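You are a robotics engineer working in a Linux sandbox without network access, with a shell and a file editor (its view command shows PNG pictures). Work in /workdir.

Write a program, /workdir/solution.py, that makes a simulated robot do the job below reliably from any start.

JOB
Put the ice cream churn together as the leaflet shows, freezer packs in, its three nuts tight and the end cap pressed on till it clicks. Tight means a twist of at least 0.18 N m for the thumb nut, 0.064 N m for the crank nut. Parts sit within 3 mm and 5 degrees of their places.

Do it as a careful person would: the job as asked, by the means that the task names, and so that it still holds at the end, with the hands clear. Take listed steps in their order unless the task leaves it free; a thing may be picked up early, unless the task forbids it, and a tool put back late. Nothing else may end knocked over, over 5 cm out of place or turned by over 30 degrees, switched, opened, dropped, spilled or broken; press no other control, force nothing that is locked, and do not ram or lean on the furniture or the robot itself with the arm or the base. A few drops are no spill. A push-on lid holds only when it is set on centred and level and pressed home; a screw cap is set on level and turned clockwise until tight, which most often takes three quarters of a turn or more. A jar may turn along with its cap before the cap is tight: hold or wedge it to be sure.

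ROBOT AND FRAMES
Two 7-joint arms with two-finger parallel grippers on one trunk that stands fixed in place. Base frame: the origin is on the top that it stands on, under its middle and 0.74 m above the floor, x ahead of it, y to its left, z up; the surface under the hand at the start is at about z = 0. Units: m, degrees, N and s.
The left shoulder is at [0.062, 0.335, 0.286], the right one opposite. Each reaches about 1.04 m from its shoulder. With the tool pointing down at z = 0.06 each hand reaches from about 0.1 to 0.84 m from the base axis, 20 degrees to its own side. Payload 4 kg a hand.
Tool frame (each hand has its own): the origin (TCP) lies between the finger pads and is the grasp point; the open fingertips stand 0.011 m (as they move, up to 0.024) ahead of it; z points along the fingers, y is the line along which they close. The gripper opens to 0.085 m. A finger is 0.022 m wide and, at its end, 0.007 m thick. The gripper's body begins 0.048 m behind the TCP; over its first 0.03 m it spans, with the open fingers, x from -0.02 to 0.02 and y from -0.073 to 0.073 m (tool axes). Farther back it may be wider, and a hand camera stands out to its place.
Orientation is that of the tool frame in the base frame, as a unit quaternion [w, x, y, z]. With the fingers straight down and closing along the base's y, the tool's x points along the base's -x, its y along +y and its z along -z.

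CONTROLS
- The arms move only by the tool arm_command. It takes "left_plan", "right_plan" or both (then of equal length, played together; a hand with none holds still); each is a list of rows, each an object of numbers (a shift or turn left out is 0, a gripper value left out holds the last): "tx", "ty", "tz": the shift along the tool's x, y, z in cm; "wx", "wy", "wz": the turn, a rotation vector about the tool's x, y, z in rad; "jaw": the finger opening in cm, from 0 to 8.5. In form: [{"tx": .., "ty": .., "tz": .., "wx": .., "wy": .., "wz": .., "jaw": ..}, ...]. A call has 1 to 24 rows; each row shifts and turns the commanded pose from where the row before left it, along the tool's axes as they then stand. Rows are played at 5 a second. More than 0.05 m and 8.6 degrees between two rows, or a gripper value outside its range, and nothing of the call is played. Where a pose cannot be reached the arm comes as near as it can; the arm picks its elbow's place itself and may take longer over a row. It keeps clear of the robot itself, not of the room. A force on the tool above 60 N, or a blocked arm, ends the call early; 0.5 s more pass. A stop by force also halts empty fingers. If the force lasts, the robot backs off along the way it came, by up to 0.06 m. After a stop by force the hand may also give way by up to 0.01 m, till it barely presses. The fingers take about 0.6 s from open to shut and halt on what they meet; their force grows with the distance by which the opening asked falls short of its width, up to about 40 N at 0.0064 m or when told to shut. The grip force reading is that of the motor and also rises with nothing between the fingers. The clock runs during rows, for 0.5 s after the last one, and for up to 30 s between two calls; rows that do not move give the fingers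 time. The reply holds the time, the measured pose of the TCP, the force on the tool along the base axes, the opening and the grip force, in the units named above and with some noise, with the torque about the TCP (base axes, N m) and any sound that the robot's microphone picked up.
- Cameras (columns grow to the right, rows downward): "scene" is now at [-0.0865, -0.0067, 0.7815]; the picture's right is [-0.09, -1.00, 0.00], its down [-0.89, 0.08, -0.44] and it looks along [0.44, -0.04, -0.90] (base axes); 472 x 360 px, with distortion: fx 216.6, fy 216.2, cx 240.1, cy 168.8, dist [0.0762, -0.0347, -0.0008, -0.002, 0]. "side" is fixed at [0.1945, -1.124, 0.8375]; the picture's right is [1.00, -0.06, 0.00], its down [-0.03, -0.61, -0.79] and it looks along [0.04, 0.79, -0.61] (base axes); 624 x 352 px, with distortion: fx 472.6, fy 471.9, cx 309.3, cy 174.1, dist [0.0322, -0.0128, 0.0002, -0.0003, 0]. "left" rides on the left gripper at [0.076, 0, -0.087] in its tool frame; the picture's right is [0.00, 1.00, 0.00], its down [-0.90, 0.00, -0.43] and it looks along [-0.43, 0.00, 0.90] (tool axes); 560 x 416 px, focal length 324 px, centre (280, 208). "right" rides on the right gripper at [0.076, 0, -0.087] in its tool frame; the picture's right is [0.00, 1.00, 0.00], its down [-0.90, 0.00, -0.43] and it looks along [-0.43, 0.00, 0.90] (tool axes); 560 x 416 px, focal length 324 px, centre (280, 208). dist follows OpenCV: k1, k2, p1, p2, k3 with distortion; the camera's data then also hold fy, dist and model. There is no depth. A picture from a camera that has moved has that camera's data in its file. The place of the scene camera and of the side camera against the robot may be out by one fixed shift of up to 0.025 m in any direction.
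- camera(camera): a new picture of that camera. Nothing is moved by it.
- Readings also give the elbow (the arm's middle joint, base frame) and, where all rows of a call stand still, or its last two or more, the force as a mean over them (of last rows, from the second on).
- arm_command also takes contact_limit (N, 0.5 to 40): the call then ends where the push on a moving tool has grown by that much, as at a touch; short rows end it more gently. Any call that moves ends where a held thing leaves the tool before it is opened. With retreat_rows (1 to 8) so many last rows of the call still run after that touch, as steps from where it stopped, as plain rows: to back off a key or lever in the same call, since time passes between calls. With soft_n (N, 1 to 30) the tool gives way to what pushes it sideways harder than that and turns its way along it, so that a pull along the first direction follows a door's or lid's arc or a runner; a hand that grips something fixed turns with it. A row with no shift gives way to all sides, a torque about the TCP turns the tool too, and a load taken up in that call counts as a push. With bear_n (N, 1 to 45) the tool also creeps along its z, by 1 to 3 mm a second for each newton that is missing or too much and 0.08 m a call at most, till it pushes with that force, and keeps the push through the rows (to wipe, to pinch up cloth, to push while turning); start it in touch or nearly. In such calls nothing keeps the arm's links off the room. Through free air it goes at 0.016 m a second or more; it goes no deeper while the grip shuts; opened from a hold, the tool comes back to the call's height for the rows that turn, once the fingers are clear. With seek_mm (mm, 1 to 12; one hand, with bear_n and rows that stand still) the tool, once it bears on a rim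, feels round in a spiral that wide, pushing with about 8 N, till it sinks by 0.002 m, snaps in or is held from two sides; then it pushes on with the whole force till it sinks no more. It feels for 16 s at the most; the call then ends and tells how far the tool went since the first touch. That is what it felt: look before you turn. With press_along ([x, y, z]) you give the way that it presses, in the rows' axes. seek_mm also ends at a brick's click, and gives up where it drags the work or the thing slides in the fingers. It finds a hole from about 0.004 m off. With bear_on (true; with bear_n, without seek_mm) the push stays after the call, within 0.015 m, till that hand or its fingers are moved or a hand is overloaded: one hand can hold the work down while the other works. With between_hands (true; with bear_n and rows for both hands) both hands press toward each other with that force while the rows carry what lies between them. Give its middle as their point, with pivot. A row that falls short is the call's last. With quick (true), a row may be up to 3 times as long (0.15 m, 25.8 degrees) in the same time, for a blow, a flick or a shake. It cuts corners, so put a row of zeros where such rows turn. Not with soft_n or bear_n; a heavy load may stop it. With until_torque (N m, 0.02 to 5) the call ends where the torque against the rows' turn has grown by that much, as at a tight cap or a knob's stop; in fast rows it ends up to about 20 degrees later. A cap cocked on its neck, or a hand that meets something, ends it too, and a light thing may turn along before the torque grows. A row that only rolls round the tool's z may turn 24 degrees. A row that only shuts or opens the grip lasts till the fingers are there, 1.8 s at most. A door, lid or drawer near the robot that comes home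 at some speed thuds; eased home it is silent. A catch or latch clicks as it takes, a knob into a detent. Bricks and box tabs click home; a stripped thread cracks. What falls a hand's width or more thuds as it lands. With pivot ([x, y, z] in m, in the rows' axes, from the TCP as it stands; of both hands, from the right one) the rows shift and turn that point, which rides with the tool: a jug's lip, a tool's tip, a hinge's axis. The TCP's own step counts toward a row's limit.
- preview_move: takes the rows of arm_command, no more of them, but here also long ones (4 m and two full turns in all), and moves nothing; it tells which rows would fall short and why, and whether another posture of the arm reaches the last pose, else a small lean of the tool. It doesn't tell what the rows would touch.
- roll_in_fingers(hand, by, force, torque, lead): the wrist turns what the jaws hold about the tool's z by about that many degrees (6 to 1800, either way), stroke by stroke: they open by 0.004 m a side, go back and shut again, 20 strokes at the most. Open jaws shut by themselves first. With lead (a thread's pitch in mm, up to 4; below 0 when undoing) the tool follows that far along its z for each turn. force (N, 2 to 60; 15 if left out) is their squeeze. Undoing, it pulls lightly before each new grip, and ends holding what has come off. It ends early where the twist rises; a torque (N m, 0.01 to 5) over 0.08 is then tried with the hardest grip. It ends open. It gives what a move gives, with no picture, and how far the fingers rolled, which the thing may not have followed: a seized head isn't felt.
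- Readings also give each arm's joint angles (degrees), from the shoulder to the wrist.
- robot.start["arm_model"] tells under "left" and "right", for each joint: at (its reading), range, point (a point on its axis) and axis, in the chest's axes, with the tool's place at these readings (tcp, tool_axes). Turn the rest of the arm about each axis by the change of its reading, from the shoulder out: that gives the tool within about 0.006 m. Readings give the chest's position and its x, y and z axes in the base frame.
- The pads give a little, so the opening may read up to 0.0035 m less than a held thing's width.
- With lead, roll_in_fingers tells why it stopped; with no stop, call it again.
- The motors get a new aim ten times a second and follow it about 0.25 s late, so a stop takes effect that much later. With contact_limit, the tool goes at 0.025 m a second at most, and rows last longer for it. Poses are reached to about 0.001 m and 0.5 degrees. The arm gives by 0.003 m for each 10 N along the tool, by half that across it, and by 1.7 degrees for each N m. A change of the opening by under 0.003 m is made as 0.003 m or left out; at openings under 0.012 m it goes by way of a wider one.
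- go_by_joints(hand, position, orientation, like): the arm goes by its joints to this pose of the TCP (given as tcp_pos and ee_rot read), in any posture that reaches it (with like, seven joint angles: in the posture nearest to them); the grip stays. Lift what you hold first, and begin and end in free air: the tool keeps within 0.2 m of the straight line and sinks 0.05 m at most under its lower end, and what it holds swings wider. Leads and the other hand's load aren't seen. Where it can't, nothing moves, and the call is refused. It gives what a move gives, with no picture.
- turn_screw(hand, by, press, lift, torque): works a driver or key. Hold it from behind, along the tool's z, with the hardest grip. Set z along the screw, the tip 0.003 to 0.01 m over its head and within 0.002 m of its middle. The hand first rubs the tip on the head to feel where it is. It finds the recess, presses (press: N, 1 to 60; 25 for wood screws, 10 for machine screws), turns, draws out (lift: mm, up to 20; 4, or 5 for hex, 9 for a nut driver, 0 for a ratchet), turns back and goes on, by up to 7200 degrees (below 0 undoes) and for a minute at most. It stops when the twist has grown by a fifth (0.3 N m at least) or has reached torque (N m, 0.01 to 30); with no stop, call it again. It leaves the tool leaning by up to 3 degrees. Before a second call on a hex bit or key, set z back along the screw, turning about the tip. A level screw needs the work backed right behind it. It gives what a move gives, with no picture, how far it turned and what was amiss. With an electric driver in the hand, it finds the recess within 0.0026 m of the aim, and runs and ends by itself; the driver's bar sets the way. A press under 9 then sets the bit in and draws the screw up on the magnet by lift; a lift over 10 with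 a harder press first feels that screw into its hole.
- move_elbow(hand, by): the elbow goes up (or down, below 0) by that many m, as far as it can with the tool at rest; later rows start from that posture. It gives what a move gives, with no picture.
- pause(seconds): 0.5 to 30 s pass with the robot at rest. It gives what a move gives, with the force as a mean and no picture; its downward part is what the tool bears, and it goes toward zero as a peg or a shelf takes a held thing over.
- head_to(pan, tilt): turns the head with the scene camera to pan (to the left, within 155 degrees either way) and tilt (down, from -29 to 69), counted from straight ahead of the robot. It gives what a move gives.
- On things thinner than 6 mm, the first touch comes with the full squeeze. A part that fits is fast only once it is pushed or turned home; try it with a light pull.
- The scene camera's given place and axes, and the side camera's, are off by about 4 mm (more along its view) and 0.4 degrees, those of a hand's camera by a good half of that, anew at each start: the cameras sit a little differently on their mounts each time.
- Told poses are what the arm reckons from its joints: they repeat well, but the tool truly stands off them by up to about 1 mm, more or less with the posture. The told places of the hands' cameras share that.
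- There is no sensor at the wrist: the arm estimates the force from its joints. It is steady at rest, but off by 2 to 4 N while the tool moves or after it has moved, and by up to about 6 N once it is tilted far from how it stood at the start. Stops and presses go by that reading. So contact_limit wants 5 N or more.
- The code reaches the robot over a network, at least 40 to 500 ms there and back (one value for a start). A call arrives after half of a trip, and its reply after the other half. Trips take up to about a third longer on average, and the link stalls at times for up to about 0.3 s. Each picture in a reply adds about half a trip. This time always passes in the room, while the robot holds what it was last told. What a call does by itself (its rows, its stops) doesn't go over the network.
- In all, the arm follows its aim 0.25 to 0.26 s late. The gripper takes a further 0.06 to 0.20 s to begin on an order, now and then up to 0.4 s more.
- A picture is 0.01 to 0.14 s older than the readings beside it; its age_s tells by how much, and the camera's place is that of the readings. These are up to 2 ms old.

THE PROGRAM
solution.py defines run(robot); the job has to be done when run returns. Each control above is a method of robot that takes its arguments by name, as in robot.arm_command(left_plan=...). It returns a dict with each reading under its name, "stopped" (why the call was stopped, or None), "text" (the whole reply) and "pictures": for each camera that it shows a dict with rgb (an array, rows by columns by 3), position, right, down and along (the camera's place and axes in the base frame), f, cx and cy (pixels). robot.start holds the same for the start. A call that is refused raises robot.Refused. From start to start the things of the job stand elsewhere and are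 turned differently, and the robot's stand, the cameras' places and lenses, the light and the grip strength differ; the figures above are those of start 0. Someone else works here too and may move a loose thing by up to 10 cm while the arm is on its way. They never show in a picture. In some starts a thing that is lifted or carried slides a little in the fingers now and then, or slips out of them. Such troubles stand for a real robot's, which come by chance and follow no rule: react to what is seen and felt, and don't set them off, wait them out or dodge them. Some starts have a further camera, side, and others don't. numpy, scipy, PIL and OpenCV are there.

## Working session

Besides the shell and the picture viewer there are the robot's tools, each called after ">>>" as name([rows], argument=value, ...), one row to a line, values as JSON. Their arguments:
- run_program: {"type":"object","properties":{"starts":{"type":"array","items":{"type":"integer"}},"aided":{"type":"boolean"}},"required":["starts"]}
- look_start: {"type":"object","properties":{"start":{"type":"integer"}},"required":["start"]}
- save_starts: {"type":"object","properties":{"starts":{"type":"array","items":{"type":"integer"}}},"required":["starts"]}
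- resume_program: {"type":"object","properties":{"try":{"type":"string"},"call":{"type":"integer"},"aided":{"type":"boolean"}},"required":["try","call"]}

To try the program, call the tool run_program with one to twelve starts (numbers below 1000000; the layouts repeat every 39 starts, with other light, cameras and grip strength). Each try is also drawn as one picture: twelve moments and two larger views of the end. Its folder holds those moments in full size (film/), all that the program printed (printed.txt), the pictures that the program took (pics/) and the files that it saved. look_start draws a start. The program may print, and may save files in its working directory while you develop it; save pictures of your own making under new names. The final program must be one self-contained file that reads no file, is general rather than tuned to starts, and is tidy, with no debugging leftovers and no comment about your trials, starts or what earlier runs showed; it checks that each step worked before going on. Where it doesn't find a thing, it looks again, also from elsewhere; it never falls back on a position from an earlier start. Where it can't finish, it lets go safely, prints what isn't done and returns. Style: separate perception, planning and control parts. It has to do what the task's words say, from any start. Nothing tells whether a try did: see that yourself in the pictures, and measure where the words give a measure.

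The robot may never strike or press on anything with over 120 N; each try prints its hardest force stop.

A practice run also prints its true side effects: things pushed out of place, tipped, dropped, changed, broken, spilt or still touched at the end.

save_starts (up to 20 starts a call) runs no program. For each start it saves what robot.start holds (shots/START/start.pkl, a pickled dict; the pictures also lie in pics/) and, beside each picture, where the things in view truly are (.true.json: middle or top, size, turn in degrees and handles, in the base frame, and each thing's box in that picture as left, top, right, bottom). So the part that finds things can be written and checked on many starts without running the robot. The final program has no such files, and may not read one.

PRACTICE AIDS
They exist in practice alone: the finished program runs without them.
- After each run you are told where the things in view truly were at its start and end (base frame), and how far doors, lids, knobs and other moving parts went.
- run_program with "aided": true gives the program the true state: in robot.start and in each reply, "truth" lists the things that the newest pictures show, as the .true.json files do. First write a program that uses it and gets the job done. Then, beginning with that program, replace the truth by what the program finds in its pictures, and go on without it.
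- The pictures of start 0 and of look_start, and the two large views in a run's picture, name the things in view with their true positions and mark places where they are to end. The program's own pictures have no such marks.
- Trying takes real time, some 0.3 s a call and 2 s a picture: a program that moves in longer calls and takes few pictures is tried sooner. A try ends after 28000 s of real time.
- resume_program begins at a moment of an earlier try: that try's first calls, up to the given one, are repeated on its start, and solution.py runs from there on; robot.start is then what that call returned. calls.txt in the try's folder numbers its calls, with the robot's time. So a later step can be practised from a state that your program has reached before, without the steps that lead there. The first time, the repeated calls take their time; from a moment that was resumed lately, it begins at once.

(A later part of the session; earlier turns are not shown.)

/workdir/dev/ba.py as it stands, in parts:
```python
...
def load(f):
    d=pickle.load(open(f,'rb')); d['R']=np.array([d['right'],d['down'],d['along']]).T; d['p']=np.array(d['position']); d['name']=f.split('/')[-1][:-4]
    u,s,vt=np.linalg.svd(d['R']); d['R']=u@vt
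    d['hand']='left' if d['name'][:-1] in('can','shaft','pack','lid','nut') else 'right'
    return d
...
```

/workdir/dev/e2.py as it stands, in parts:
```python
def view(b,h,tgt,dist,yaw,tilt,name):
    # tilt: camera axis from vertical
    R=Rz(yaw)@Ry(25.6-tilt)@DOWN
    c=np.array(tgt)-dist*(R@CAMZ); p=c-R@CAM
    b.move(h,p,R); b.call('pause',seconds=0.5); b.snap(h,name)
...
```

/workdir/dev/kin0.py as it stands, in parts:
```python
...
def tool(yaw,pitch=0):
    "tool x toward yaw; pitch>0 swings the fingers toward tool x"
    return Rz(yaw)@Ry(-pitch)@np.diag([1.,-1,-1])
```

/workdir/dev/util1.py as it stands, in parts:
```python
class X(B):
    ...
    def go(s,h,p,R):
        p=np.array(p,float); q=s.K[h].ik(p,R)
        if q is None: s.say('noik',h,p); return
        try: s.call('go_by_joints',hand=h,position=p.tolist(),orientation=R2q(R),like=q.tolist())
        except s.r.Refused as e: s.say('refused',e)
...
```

View /workdir/tmp/m.png

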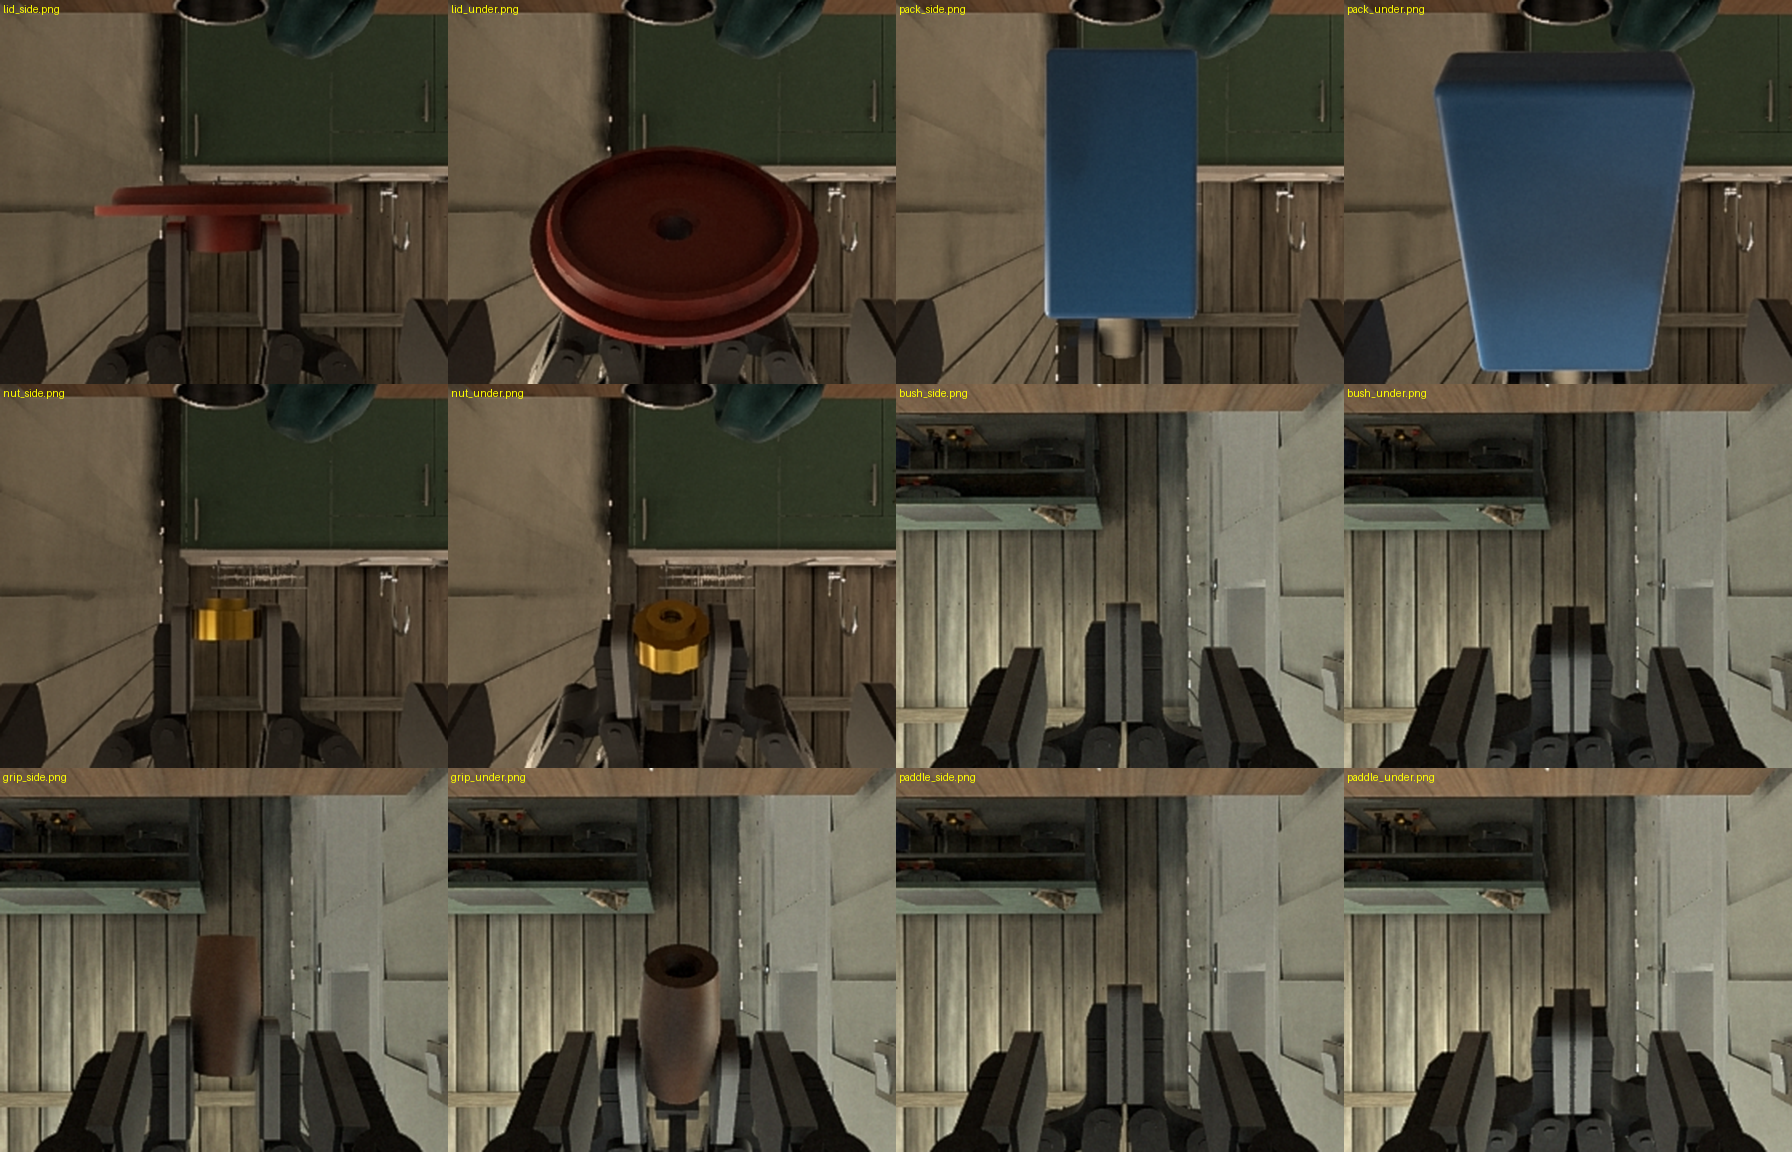

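View /workdir/tmp/m2.png

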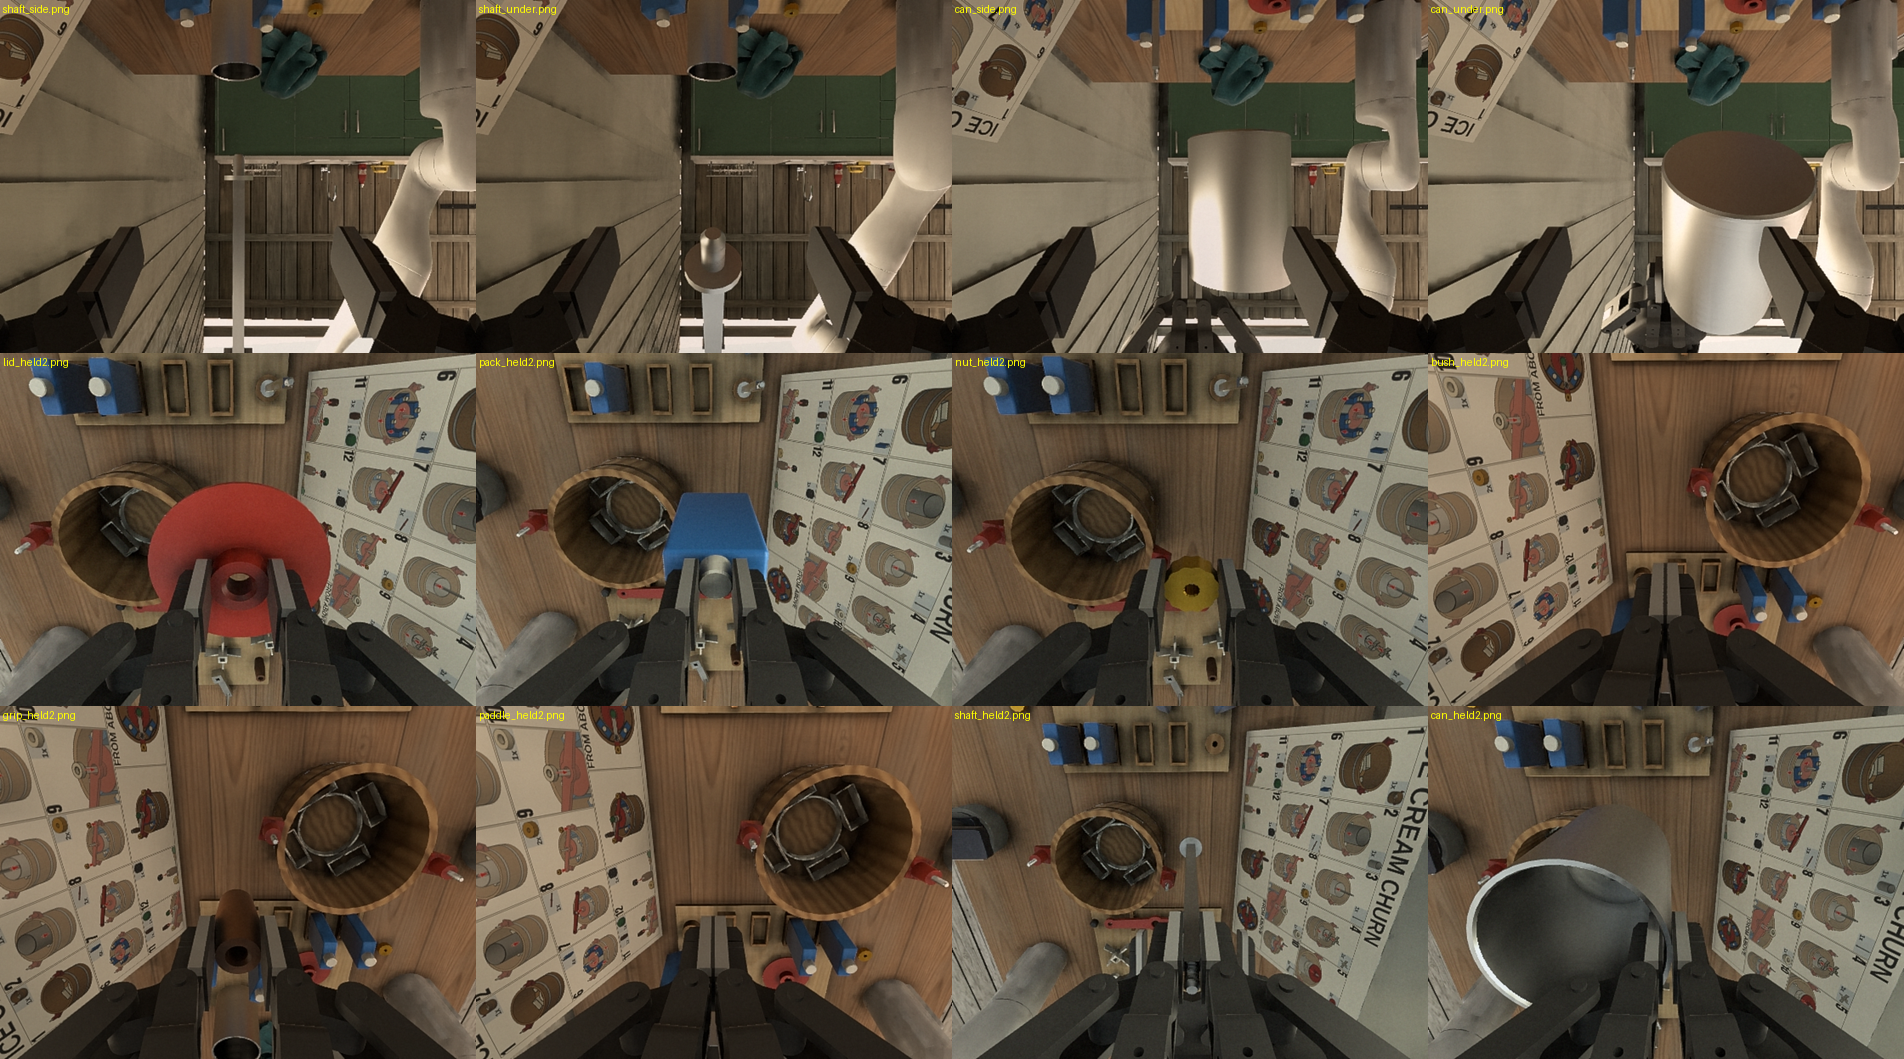

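```bash
cd /workdir; grep -o "'[a-z ]*'" runs/008_start2/log.txt | sort | uniq -c; python - <<'E'
from PIL import Image
def c(f,box,s,rot=0): 
    im=Image.open(f).crop(box).rotate(rot); return im.resize((int(im.width*s),int(im.height*s)),Image.BICUBIC)
W=Image.new('RGB',(1900,1100))
W.paste(c('shots/8/pics/000_left.png',(60,240,200,416),4),(0,0))
W.paste(c('runs/008_start2/nut_held.png',(210,215,350,350),4),(560,0))
W.paste(c('runs/005_start0/shaft2.png',(250,100,310,335),4.5),(1120,0))
W.paste(c('runs/005_start0/stud.png',(230,110,330,240),4),(1400,0))
W.paste(c('runs/005_start0/can0.png',(240,170,320,250),6),(1400,520))
W.paste(c('runs/005_start0/crank1.png',(100,0,500,130),2.7),(0,710))
W.save('tmp/m.png')
E
```

```text
      1 'bridge'
      1 'bushing'
      1 'can lid'
      1 'churn tub'
      1 'crank grip'
      1 'crank'
      1 'cream can'
      1 'dasher shaft'
      4 'freezer pack'
      3 'paddle'
      1 'thumb nut'
```

View /workdir/tmp/m.png

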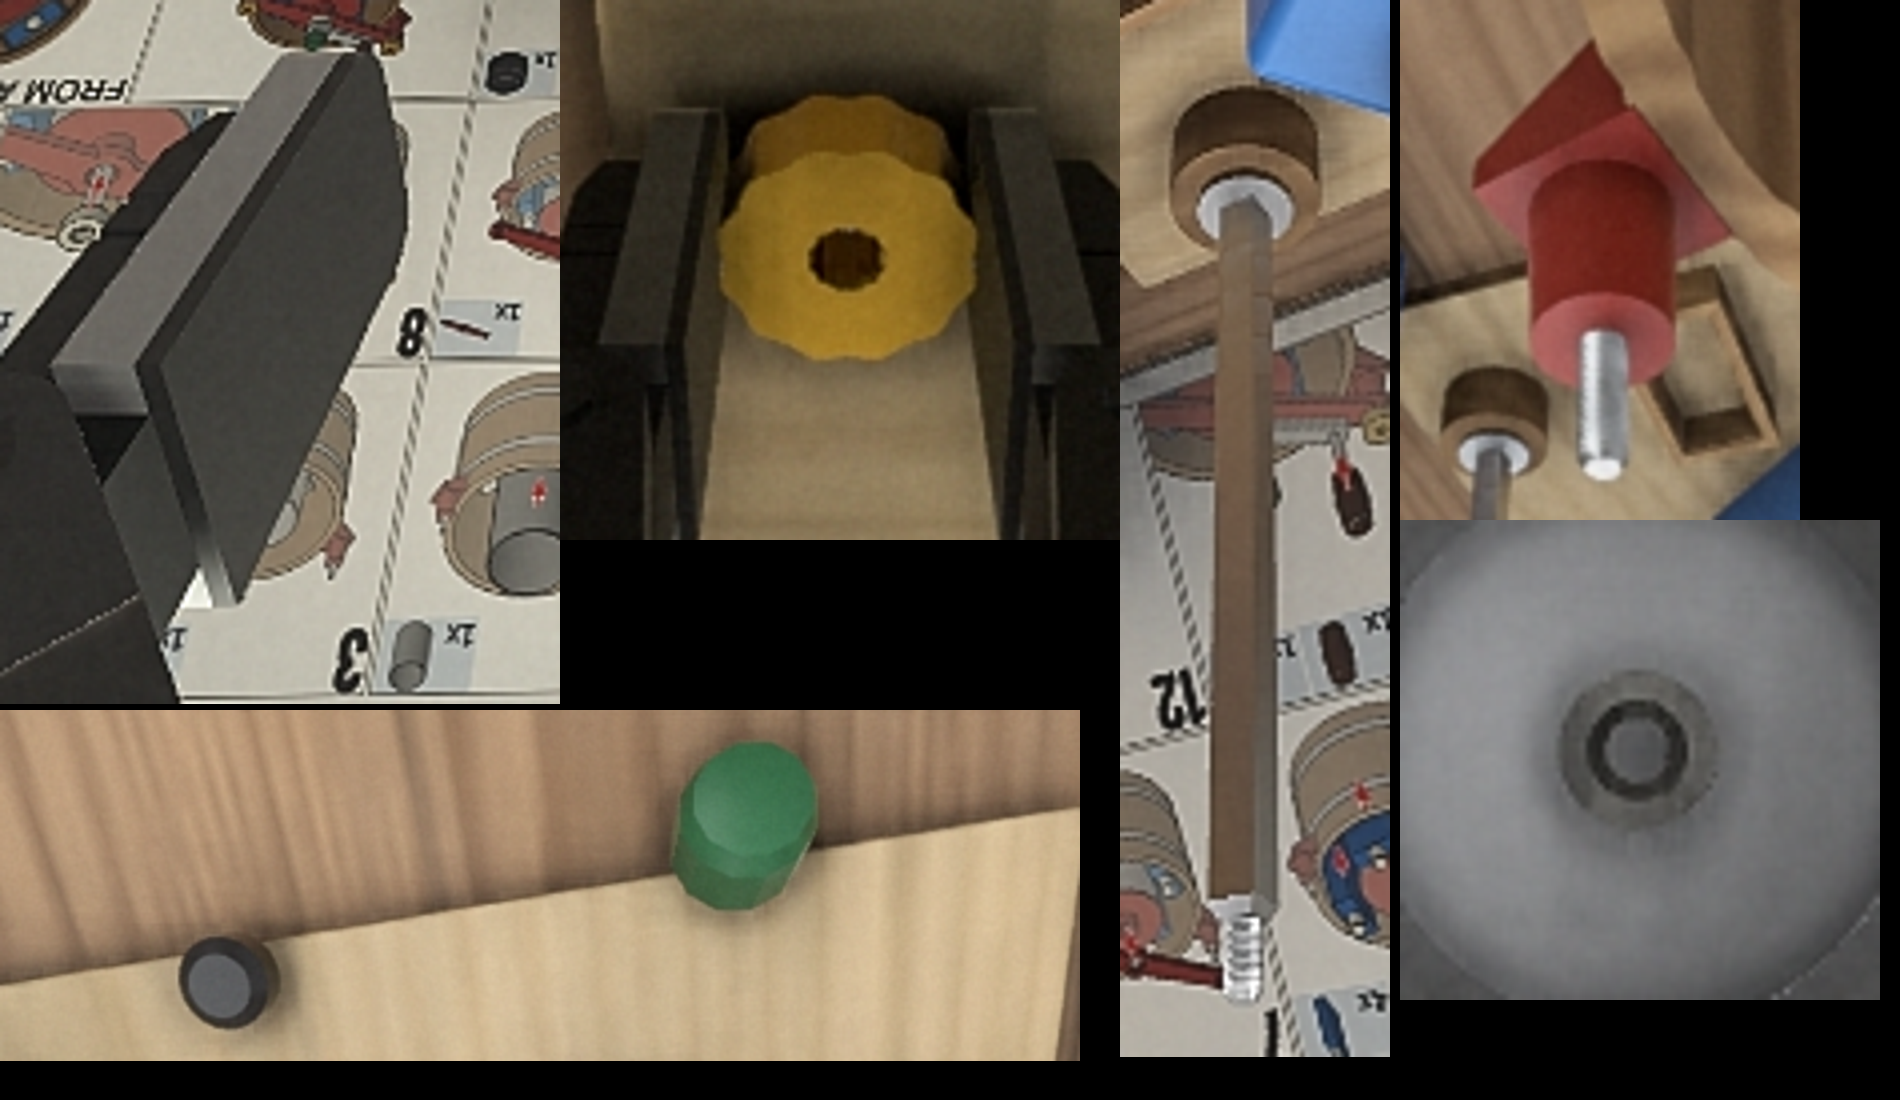

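```bash
mkdir -p /workdir/src; cd /workdir; cat > src/00_head.py <<'E'
"""Assemble the ice cream churn of the leaflet with two arms and their hand cameras.

The file has five parts: geometry and shapes, perception (pictures to poses), planning (poses
to grasps, views and paths), control (moves of the arms) and the job itself.
Lengths are in metres and angles in degrees, except in part drawings, which are in millimetres.
"""
import itertools
from dataclasses import dataclass, field
from functools import lru_cache

import cv2
import numpy as np
from scipy.spatial import cKDTree
from scipy.spatial.transform import Rotation

MM = 0.001
UP = np.array([0.0, 0.0, 1.0])
E
cat > src/10_geometry.py <<'E'


# ======================================================================================
# Geometry: poses are 4 x 4 matrices
# ======================================================================================

def shift(x=0.0, y=0.0, z=0.0):
    pose = np.eye(4)
    pose[:3, 3] = x, y, z
    return pose


def turn(axis, degrees):
    """Rotation about the axis 'x', 'y' or 'z'."""
    i, j = {"x": (1, 2), "y": (2, 0), "z": (0, 1)}[axis]
    c, s = np.cos(np.radians(degrees)), np.sin(np.radians(degrees))
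    pose = np.eye(4)
    pose[[i, i, j, j], [i, j, i, j]] = c, -s, s, c
    return pose


def make_pose(rotation, position):
    pose = np.eye(4)
    pose[:3, :3], pose[:3, 3] = rotation, position
    return pose


def nudge(step):
    """Pose of a shift and a rotation vector (rad), given as six numbers."""
    return make_pose(cv2.Rodrigues(np.array(step[3:], float))[0], step[:3])


def step_of(pose):
    """The inverse of nudge."""
    return np.r_[pose[:3, 3], Rotation.from_matrix(pose[:3, :3]).as_rotvec()]


def inverse(pose):
    return make_pose(pose[:3, :3].T, -pose[:3, :3].T @ pose[:3, 3])


def apply(pose, points):
    return np.asarray(points) @ pose[:3, :3].T + pose[:3, 3]


def raised(pose, height):
    return shift(z=height) @ pose


def unit(vectors):
    return vectors / np.maximum(np.linalg.norm(vectors, axis=-1, keepdims=True), 1e-12)


def wrap(degrees, period=360.0):
    return (degrees + period / 2) % period - period / 2


def bearing(vector):
    return np.degrees(np.arctan2(vector[1], vector[0]))


def heading_vector(degrees):
    return turn("z", degrees)[:3, 0]


def angle_between(a, b):
    return np.degrees(np.arccos(np.clip(unit(a) @ unit(b), -1, 1)))


def tilt_of(pose):
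    return angle_between(pose[:3, 2], UP)


def gap(a, b):
    """Distance between the origins of two poses."""
    return np.linalg.norm(a[:3, 3] - b[:3, 3])


def swing(a, b):
    """The least rotation that takes direction a to direction b."""
    axis = np.cross(a, b)
    return nudge(np.r_[0, 0, 0, unit(axis) * np.arctan2(np.linalg.norm(axis), np.dot(a, b))])


def levelled(pose):
    """The pose turned about its origin so that its z points up."""
    return make_pose(swing(pose[:3, 2], UP)[:3, :3] @ pose[:3, :3], pose[:3, 3])


def yaw_of(pose):
    return bearing(levelled(pose)[:3, 0])


def blend(a, b, share):
    """The pose a share of the way from a to b."""
    rotation = step_of(inverse(a) @ b) * [0, 0, 0, share, share, share]
    return make_pose((a @ nudge(rotation))[:3, :3], a[:3, 3] + share * (b[:3, 3] - a[:3, 3]))


class Shape:
    """A rigid body drawn in millimetres, as sharp edges, smooth walls and opaque triangles."""

    def __init__(self):
        self.edges, self.walls, self.triangles, self.hulls = [], [], [], []

    def _loft(self, rings, at, sharp_rings, sharp_sides):
        """Join closed polygons of equal corner count; returns their corners in metres."""
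        rings = [apply(at, ring) * MM for ring in rings]
        for ring, sharp in zip(rings, sharp_rings):
            if sharp:
                self.edges += zip(ring, np.roll(ring, -1, axis=0))
        for a, b in zip(rings, rings[1:]):
            a_next, b_next = np.roll(a, -1, axis=0), np.roll(b, -1, axis=0)
            self.triangles += [*zip(a, a_next, b_next), *zip(a, b_next, b)]
            if sharp_sides and abs((a[0] - b[0]) @ at[:3, 2]) > 0.1 * MM:
                self.edges += zip(a, b)
        return rings

    def lathe(self, profile, at=np.eye(4), sides=32, smooth=()):
        """Body of revolution; the profile (radius, height) runs outward, up and inward again."""
        angles = np.linspace(0, 2 * np.pi, sides, endpoint=False)
        rings = [np.c_[r * np.cos(angles), r * np.sin(angles), np.full(sides, z)]
                 for r, z in profile]
        sharp = [r > 0 and i not in smooth for i, (r, _) in enumerate(profile)]
        rings = self._loft(rings, at, sharp, False)
        for (r0, z0), (r1, z1), a, b in zip(profile, profile[1:], rings, rings[1:]):
            if z1 > z0:
                self.walls.append((a.mean(0), b.mean(0), r0 * MM, r1 * MM))
                self.hulls.append(np.r_[a[::2], b[::2]])
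        return self

    def tube(self, outer, inner, z0, z1, at=np.eye(4)):
        """Box with the half sizes outer and a square-cornered hole with the half sizes inner."""
        corners = np.array([(1, 1), (-1, 1), (-1, -1), (1, -1)])
        levels = [(inner, z0), (outer, z0), (outer, z1), (inner, z1), (inner, z0)]
        rings = [np.c_[corners * half, np.full(4, z)] for half, z in levels]
        hollow = max(inner) > 0
        rings = self._loft(rings[:4 + hollow], at, [hollow, True, True, hollow, False], False)
        self.edges += zip(rings[1], rings[2])
        self.hulls.append(np.r_[rings[1], rings[2]])
        return self

    def box(self, half, z0, z1, at=np.eye(4)):
        return self.tube(half, (0, 0), z0, z1, at)

    def prism(self, outline, z0, z1, at=np.eye(4), smooth=False):
        """Extruded polygon that runs anticlockwise and is star-shaped about its middle."""
        outline = np.asarray(outline, float)
        middle = np.tile(outline.mean(0), (len(outline), 1))
        levels = [(middle, z0), (outline, z0), (outline, z1), (middle, z1)]
        rings = [np.c_[ring, np.full(len(ring), z)] for ring, z in levels]
        rings = self._loft(rings, at, [False, True, True, False], not smooth)
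        self.hulls.append(np.r_[rings[1], rings[2]])
        return self

    def finish(self, spacing=1.5):
        """Sample the edges and the surface; returns the shape, ready for use."""
        self.spacing = spacing * MM
        self.triangles = np.array(self.triangles).reshape(-1, 3, 3)
        sides = self.triangles[:, 1:] - self.triangles[:, :1]
        area = np.linalg.norm(np.cross(sides[:, 0], sides[:, 1]), axis=1) / 2
        self.triangles, area = self.triangles[area > 1e-10], area[area > 1e-10]
        self.edge_points, self.edge_tangents = sample_segments(self.edges, self.spacing)
        self.corners = np.unique(self.triangles.reshape(-1, 3).round(6), axis=0)
        random = np.random.default_rng(0)
        count = int(area.sum() / (2 * self.spacing) ** 2)
        chosen = self.triangles[random.choice(len(area), count, p=area / area.sum())]
        inner = np.einsum("nk,nkj->nj", random.dirichlet((1, 1, 1), count), chosen)
        self.surface = np.r_[inner, self.edge_points[::2]]
        self.low, self.high = self.corners.min(0), self.corners.max(0)
        self.middle = (self.low + self.high) / 2
        self.radius = np.linalg.norm(self.corners - self.middle, axis=1).max()
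        return self

    def contours(self, eye):
        """Points and tangents of all lines that may show from the eye, hidden or not."""
        outlines = []
        for a, b, r0, r1 in self.walls:
            length = np.linalg.norm(b - a)
            axis = (b - a) / length
            height = (eye - a) @ axis
            out = eye - a - height * axis
            cos = (r0 + height * (r1 - r0) / length) / max(np.linalg.norm(out), 1e-9)
            if abs(cos) < 1:
                out = unit(out)
                side = np.sqrt(1 - cos * cos) * np.cross(axis, out)
                outlines += [(a + r0 * v, b + r1 * v) for v in (cos * out + side, cos * out - side)]
        points, tangents = sample_segments(outlines, self.spacing)
        return np.r_[self.edge_points, points], np.r_[self.edge_tangents, tangents]


def sample_segments(segments, spacing):
    """Evenly spaced points along a list of segments, with their directions."""
    if not len(segments):
        return np.zeros((0, 3)), np.zeros((0, 3))
    segments = np.array(segments)
    spans = segments[:, 1] - segments[:, 0]
    lengths = np.maximum(np.linalg.norm(spans, axis=1), 1e-9)
    ends = np.cumsum(lengths)
    stations = np.arange(spacing / 2, ends[-1], spacing)
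    index = np.searchsorted(ends, stations)
    back = (ends[index] - stations) / lengths[index]
    return segments[index, 1] - back[:, None] * spans[index], unit(spans[index])
E
cat > src/30_fit.py <<'E'


# ======================================================================================
# Perception: fitting shapes to the edges in pictures
# ======================================================================================

class View:
    """A picture with the pose of its camera (x right, y down, z along the view)."""

    def __init__(self, rgb, camera, focal, centre, tool=None, opening=0.0):
        self.rgb, self.camera, self.focal, self.centre = rgb, camera, focal, np.array(centre)
        self.tool, self.opening = tool, opening

    @property
    def eye(self):
        return self.camera[:3, 3]

    def local(self, points):
        return (points - self.eye) @ self.camera[:3, :3]

    def project(self, points):
        """Pixels of points; the middle of the first pixel is at (0, 0)."""
        local = self.local(points)
        return local[..., :2] / np.maximum(local[..., 2:], 0.01) * self.focal + self.centre

    def ray(self, pixel):
        return unit(self.camera[:3, :3] @ np.r_[(pixel - self.centre) / self.focal, 1])

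    def at_height(self, pixel, height):
        ray = self.ray(pixel)
        return self.eye + ray * (height - self.eye[2]) / min(ray[2], -0.05)

    def frames(self, pixels, margin=0):
        size = np.array(self.rgb.shape[1::-1])
        return ((pixels >= margin) & (pixels <= size - 1 - margin)).all(-1)

    def hidden(self, points, bodies, slack=1.5 * MM):
        """Which points lie behind one of the bodies, given as (shape, pose)."""
        covered = np.zeros(len(points), bool)
        for shape, pose in bodies:
            eye = apply(inverse(pose), self.eye)
            rays = apply(inverse(pose), points) - eye
            reach = np.linalg.norm(rays, axis=1)
            along = np.clip(rays @ (shape.middle - eye) / reach ** 2, 0, 1)
            miss = np.linalg.norm(eye + along[:, None] * rays - shape.middle, axis=1)
            near = np.flatnonzero((miss < shape.radius) & ~covered)
            if not len(near):
                continue
            a, b, c = (shape.triangles - eye).transpose(1, 0, 2)
            planes = np.stack([np.cross(b, c), np.cross(c, a), np.cross(a, b)])
            volume = (planes[0] * a).sum(1)
            front = volume < -1e-13
            planes = (planes[:, front] / volume[front, None]).astype(np.float32)
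            u, v, w = planes @ rays[near].T.astype(np.float32)
            beyond = (reach[near] / (reach[near] - slack)).astype(np.float32)
            covered[near] = ((np.minimum(np.minimum(u, v), w) >= 0) & (u + v + w > beyond)).any(0)
        return covered


class Contours:
    """The lines of a shape that show in a view, and the edge strength found across them."""

    STEP = 0.5
    PLAIN = 0.12

    def __init__(self, shape, pose, view, blockers, reach, most=500):
        points, tangents = shape.contours(apply(inverse(pose), view.eye))
        points, tangents = apply(pose, points), tangents @ pose[:3, :3].T
        pixels = view.project(points)
        length = np.linalg.norm(view.project(points + shape.spacing * tangents) - pixels, axis=1)
        share = np.minimum(length / 2.5, 1) * view.frames(pixels, 3)
        share *= min(1, 2 * most / max(share.sum(), 1))
        keep = np.flatnonzero(np.diff(np.floor(np.cumsum(share)), prepend=0) > 0)
        keep = keep[~view.hidden(points[keep], [(shape, pose), *blockers])]
        points, tangents, self.pixels = points[keep], tangents[keep], pixels[keep]
        along = unit(view.project(points + 1e-4 * tangents) - self.pixels)
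        self.normals = along[:, ::-1] * [-1, 1]
        self.points, self.view = points, view
        local = view.local(points)
        slope = np.c_[self.normals, -(self.normals * local[:, :2]).sum(1) / local[:, 2]]
        slope = (slope * view.focal / local[:, 2:]) @ view.camera[:3, :3].T
        lever = points - apply(pose, shape.middle)
        self.jacobian = np.c_[slope, np.cross(lever, slope)]
        self.strength = self._strength(view.rgb, along, reach)

    def _strength(self, rgb, along, reach):
        """Contrast of edges parallel to each line, at half-pixel steps across it."""
        offsets = np.arange(-reach - 1, reach + 1.1, self.STEP)
        if not len(along):
            return np.zeros((0, len(offsets) - 4), np.float32)
        line = self.pixels[:, None] + offsets[:, None] * self.normals[:, None]
        grid = np.concatenate([line + k * along[:, None] for k in (-1.2, 0, 1.2)])
        colours = cv2.remap(rgb, grid.astype(np.float32), None, cv2.INTER_CUBIC,
                            borderMode=cv2.BORDER_REPLICATE).astype(np.float32)
        before, on, after = colours.reshape(3, len(along), -1, 3)
        mean = (before + on + after) / 3
        mix = np.float32([[0.33, 0.9, 0.5], [0.34, -0.9, 0.5], [0.33, 0, -1]])
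        across = (((mean[:, 3:-1] - mean[:, 1:-3]) @ mix) ** 2).sum(-1)
        lengthwise = ((((after - before)[:, 2:-2] / 2.4) @ mix) ** 2).sum(-1)
        level = mean.mean((1, 2))[:, None] + 25
        return np.sqrt(np.maximum(across - 2 * lengthwise, 0)) / level * 4


def softened(strength):
    return strength / (strength + Contours.PLAIN)


def search_step(strength, jacobian, spread, random):
    """The pose step, within spread, that lays the lines on the most edges (cross-entropy search)."""
    count, width = strength.shape
    rows = np.arange(count)[:, None] * width
    value = softened(strength)
    value -= 0.5 * value.mean(1, keepdims=True)
    scaled = (jacobian @ spread / Contours.STEP).astype(np.float32)
    mean, root = np.zeros(spread.shape[1]), np.eye(spread.shape[1])
    for _ in range(5):
        blur = np.sqrt(((scaled @ root) ** 2).sum(1).mean()) / 4
        table = cv2.GaussianBlur(value, (0, 1), max(blur, 0.5), borderType=cv2.BORDER_CONSTANT)
        table[:, [0, -1]] = 0
        steps = mean + random.standard_normal((200, len(mean))) @ root.T
        steps[0] = mean
        columns = np.clip(scaled @ steps.T.astype(np.float32) + width / 2, 0, width - 1)
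        scores = table.ravel()[rows + columns.astype(int)].mean(0) - 0.002 * (steps ** 2).sum(1)
        best = steps[np.argsort(-scores)[:20]]
        mean = best[:8].mean(0)
        root = np.linalg.cholesky((best - mean).T @ (best - mean) / 20 + 0.1 * root @ root.T)
    return mean


def nearest_edges(strength, expected, tolerance):
    """Offset in pixels and weight of the best edge near the expected offset on each line."""
    count, width = strength.shape
    offsets = (np.arange(1, width - 1) - (width - 1) / 2) * Contours.STEP
    left, middle, right = strength[:, :-2], strength[:, 1:-1], strength[:, 2:]
    peaks = (middle >= left) & (middle > right)
    weights = softened(middle) ** 2 * peaks
    weights = weights * np.exp(-0.5 * ((offsets - expected[:, None]) / tolerance) ** 2)
    best = np.arange(count), weights.argmax(1)
    curve = np.minimum(left[best] - 2 * middle[best] + right[best], -1e-6)
    fine = np.clip((left[best] - right[best]) / (2 * curve), -0.5, 0.5)
    return offsets[best[1]] + fine * Contours.STEP, weights[best]


def freedom(slide, lift, lean, spin, axis=UP):
    """How far a fit may move a pose: across and along an axis, and in degrees off and about it."""
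    basis = swing(UP, axis)[:3, :3]
    spread = np.zeros((6, 6))
    spread[:3, :3] = basis * [slide, slide, lift]
    spread[3:, 3:] = basis * np.radians([lean, lean, spin])
    return spread


@dataclass
class Fit:
    pose: np.ndarray
    support: float
    count: int


def fit_shape(shape, pose, views, spread, blockers=(), search=True, rounds=2):
    """Move the pose, within about spread, till the shape's lines lie on edges in all views."""
    random = np.random.default_rng(1)
    start, total = pose, np.zeros(6)
    pivot = shift(*apply(pose, shape.middle))
    support, count = 0.0, 0
    for stage in range(-search, rounds):
        nearest = min(np.linalg.norm(pivot[:3, 3] - view.eye) for view in views)
        travel = np.abs(spread[:3]).max() + 0.6 * np.abs(spread[3:]).max() * shape.radius
        wide = int(np.clip(2.5 * travel * views[0].focal / nearest, 4, 24))
        lines = [Contours(shape, pose, view, [*blockers, *gripper_bodies(view)],
                          wide if stage < 0 else 4, 250 if stage < 0 else 500) for view in views]
        strength = np.concatenate([line.strength for line in lines])
        jacobian = np.concatenate([line.jacobian for line in lines])
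        count = len(strength)
        if count < 12:
            return Fit(start, 0.0, count)
        if stage < 0:
            total = search_step(strength, jacobian, spread, random)
        else:
            scaled, step = jacobian @ spread, np.zeros(6)
            for tolerance in (1.3, 1.0, 0.7, 0.7):
                offsets, weights = nearest_edges(strength, scaled @ step, tolerance)
                weighted = scaled.T * weights * min(1, 60 / count)
                step = np.linalg.solve(weighted @ scaled + np.eye(6), weighted @ offsets - total)
            total = total + step
            support = float(np.sqrt(weights).mean())
        pose = pivot @ nudge(spread @ total) @ inverse(pivot) @ start
    return Fit(pose, support, count)
E
cat > src/20_shapes.py <<'E'


def fingertip(opening):
    """How far the fingertips stand ahead of the TCP."""
    return np.sqrt(0.0571 ** 2 - (opening / 2 - 0.0049) ** 2) - 0.0328


def gripper_blocks(opening):
    """Convex pieces of a hand: (half width along x, middle in x, outline in y and z), in mm."""
    a, tip = opening / 2 / MM, fingertip(opening) / MM
    finger = [(11, 0, [(a, tip - 38), (a + 7.5, tip - 38), (a + 7.5, tip), (a, tip)]),
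              (8, 0, [(a + 7, tip - 38), (a + 14, tip - 38), (a + 13, tip - 7), (a + 7, tip - 5)]),
              (20, 0, [(5, -84), (19, -84), (a + 15, tip - 46), (a + 12, tip - 36),
                       (a + 1, tip - 40)]),
              (14, 0, [(a + 8, tip - 48), (48, -80), (66 + a / 7, -72 - a / 3),
                       (a + 31, tip - 40), (a + 14, tip - 34)])]
    mirrored = [(half, x, [(-y, z) for y, z in outline[::-1]]) for half, x, outline in finger]
    body = [(20, 0, [(-45, -90), (45, -90), (42, -72), (20, -48), (-20, -48), (-42, -72)])]
    return finger + mirrored + body


@lru_cache(maxsize=None)
def gripper_shape(half_millimetres):
    shape = Shape()
    for half, x, outline in gripper_blocks(half_millimetres * MM / 2):
        shape.prism(outline, x - half, x + half, turn("z", 90) @ turn("x", 90))
    return shape.finish(8)


def gripper_bodies(view):
    if view.tool is None:
        return []
    return [(gripper_shape(round(2 * view.opening / MM)), view.tool)]
E
cat > dev/lib.py <<'E'
import glob,pickle,sys,time,json
import numpy as np, cv2
def loadsrc(g,upto='99'):
    for f in sorted(glob.glob('/workdir/src/*.py')):
        if f.split('/')[-1][:2]<=upto: exec(compile(open(f).read(),f,'exec'),g)
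loadsrc(globals())
from PIL import Image
np.set_printoptions(precision=4,suppress=True,linewidth=170)
TOLD={'left':make_pose((turn('z',90)@turn('x',-25.46))[:3,:3],[0.0748,0.0012,-0.0870]),'right':make_pose((turn('z',90)@turn('x',-25.48))[:3,:3],[0.0767,0.00095,-0.0861])}
def rawview(d,h,width=0.0853,mount=None):
    R=np.array([d['right'],d['down'],d['along']]).T; u,s,vt=np.linalg.svd(R)
    cam=make_pose(u@vt,d['position']); tool=cam@inverse(TOLD[h])
    v=View(np.ascontiguousarray(d['rgb']),cam if mount is None else tool@mount,d['f'],(d['cx']-0.5,d['cy']-0.5),tool,width); v.hand=h
    return v
def loadview(f,h=None,width=None,mounts=None):
    d=pickle.load(open(f,'rb')); h=h or d['hand']
    if width is None: width=d['width'] if 'width' in d else d['state'].get(h+'_width',0.0853)
    return rawview(d,h,width,mounts and mounts[h])
def overlay(view,items,scale=4,pad=12,box=None,grip=True,size=None):
    pts=[]
    for it in items:
        sh,pose=it[:2]
        c=Contours(sh,pose,view,(gripper_bodies(view) if grip else [])+[i[:2] for i in items if i is not it],2,3000); pts.append(c.pixels)
    allp=np.concatenate(pts)
    if box is None:
        if len(allp)==0: allp=np.array([[0,0],[559,415.]])
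        box=np.r_[np.maximum(allp.min(0)-pad,0),np.minimum(allp.max(0)+pad,[560,416])].astype(int)
    im=view.rgb[box[1]:box[3],box[0]:box[2]]
    if size: scale=size/max(im.shape[:2])
    im=cv2.resize(im,None,fx=scale,fy=scale,interpolation=cv2.INTER_CUBIC)
    cols=[(0,255,0),(255,0,255),(0,255,255),(255,255,0)]
    for k,p in enumerate(pts):
        for u in p:
            q=((u-box[:2]+0.5)*scale-0.5).round().astype(int); cv2.rectangle(im,tuple(q),tuple(q+(scale>2)),cols[k%4],-1)
    return im
def sheet(ims,out='/workdir/tmp/m.png',W=1800,labels=None):
    x=y=h=0; pos=[]
    for im in ims:
        if x+im.shape[1]>W and x: x=0;y+=h;h=0
        pos.append((x,y)); x+=im.shape[1]+2; h=max(h,im.shape[0]+2)
    S=np.zeros((y+h,max(p[0]+i.shape[1] for p,i in zip(pos,ims)),3),np.uint8)
    for k,((x,y),im) in enumerate(zip(pos,ims)):
        S[y:y+im.shape[0],x:x+im.shape[1]]=im
        if labels: cv2.putText(S,str(labels[k]),(x+2,y+12),0,0.42,(255,255,0),1,cv2.LINE_AA)
    Image.fromarray(S).save(out)
E
cat > dev/padfit.py <<'E'
from lib import *
from scipy.optimize import least_squares
def pads(opening,P):
    s=Shape(); a=opening/2/MM+P['da']; tip=fingertip(opening)/MM+P['dz']; r=P['r']; hw=P['hw']; L=P['L']
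    arc=[(hw-r+r*np.cos(t),tip-r+r*np.sin(t)) for t in np.linspace(0,np.pi/2,5)]
    out=[(-hw,tip-L),(hw,tip-L)]+arc+[(-x,z) for x,z in arc[::-1]]
    for sg in(1,-1):
        y0,y1=sorted([sg*a,sg*(a+P['t'])])
        s.prism(out,-y1,-y0,turn('x',90),smooth=True)
        for y in (P['rub'],):
            s.edges.append((np.array([hw,sg*(a+y),tip-L])*MM,np.array([hw,sg*(a+y),tip-r])*MM))
        s.edges.append((np.array([hw,y0,tip-L])*MM,np.array([hw,y1,tip-L])*MM))
        s.edges.append((np.array([hw,y0,tip-r/2])*MM+[-.0005,0,0],np.array([hw,y1,tip-r/2])*MM+[-.0005,0,0]))
    return s.finish(1.0)
P=dict(da=-0.15,dz=0,r=3.5,hw=11,L=37.5,t=7.3,rub=1.4)
if __name__=='__main__':
    ims=[]
    for s in (8,0,5):
        d=pickle.load(open(f'/workdir/shots/{s}/start.pkl','rb'))
        for h in('left','right'):
            v=rawview(d['pictures'][h],h); T=v.tool; v.tool=None
            sh=pads(0.0853,P); t=time.time(); f=fit_shape(sh,T,[v],freedom(.002,.002,.25,.25)); 
            print(s,h,step_of(inverse(T)@f.pose)*[1000,1000,1000,57.3,57.3,57.3],f.support,f.count,time.time()-t)
            if h=='left': ims+=[overlay(v,[(sh,f.pose)],4,box=np.array([65,245,180,416])),overlay(v,[(sh,f.pose)],4,box=np.array([380,245,495,416]))]
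    sheet(ims[:4],W=1900)
E
cd dev; python padfit.py
```

```text
8 left [ 3.7327  0.4967 -2.0306  0.0648 -0.0135  0.0004] 0.7267573140766226 428 0.017901897430419922
8 right [ 0.3297  1.228  -0.3877  0.0353  0.0324 -0.0945] 0.6513513194953213 427 0.014777421951293945
0 left [-3.1521  0.8683  4.2039 -0.0182  0.0164 -0.0009] 0.6689218983472408 418 0.013846635818481445
0 right [ 3.5058  2.502   1.9324  0.0688  0.0242 -0.1062] 0.5772176551922965 424 0.013622045516967773
5 left [-2.3136  0.8263  1.2717 -0.0484  0.0447  0.1551] 0.6613233240943782 423 0.011147737503051758
5 right [ 1.5906  0.7867  1.2372 -0.0773  0.0068 -0.0009] 0.7360619729573449 424 0.013687610626220703
```

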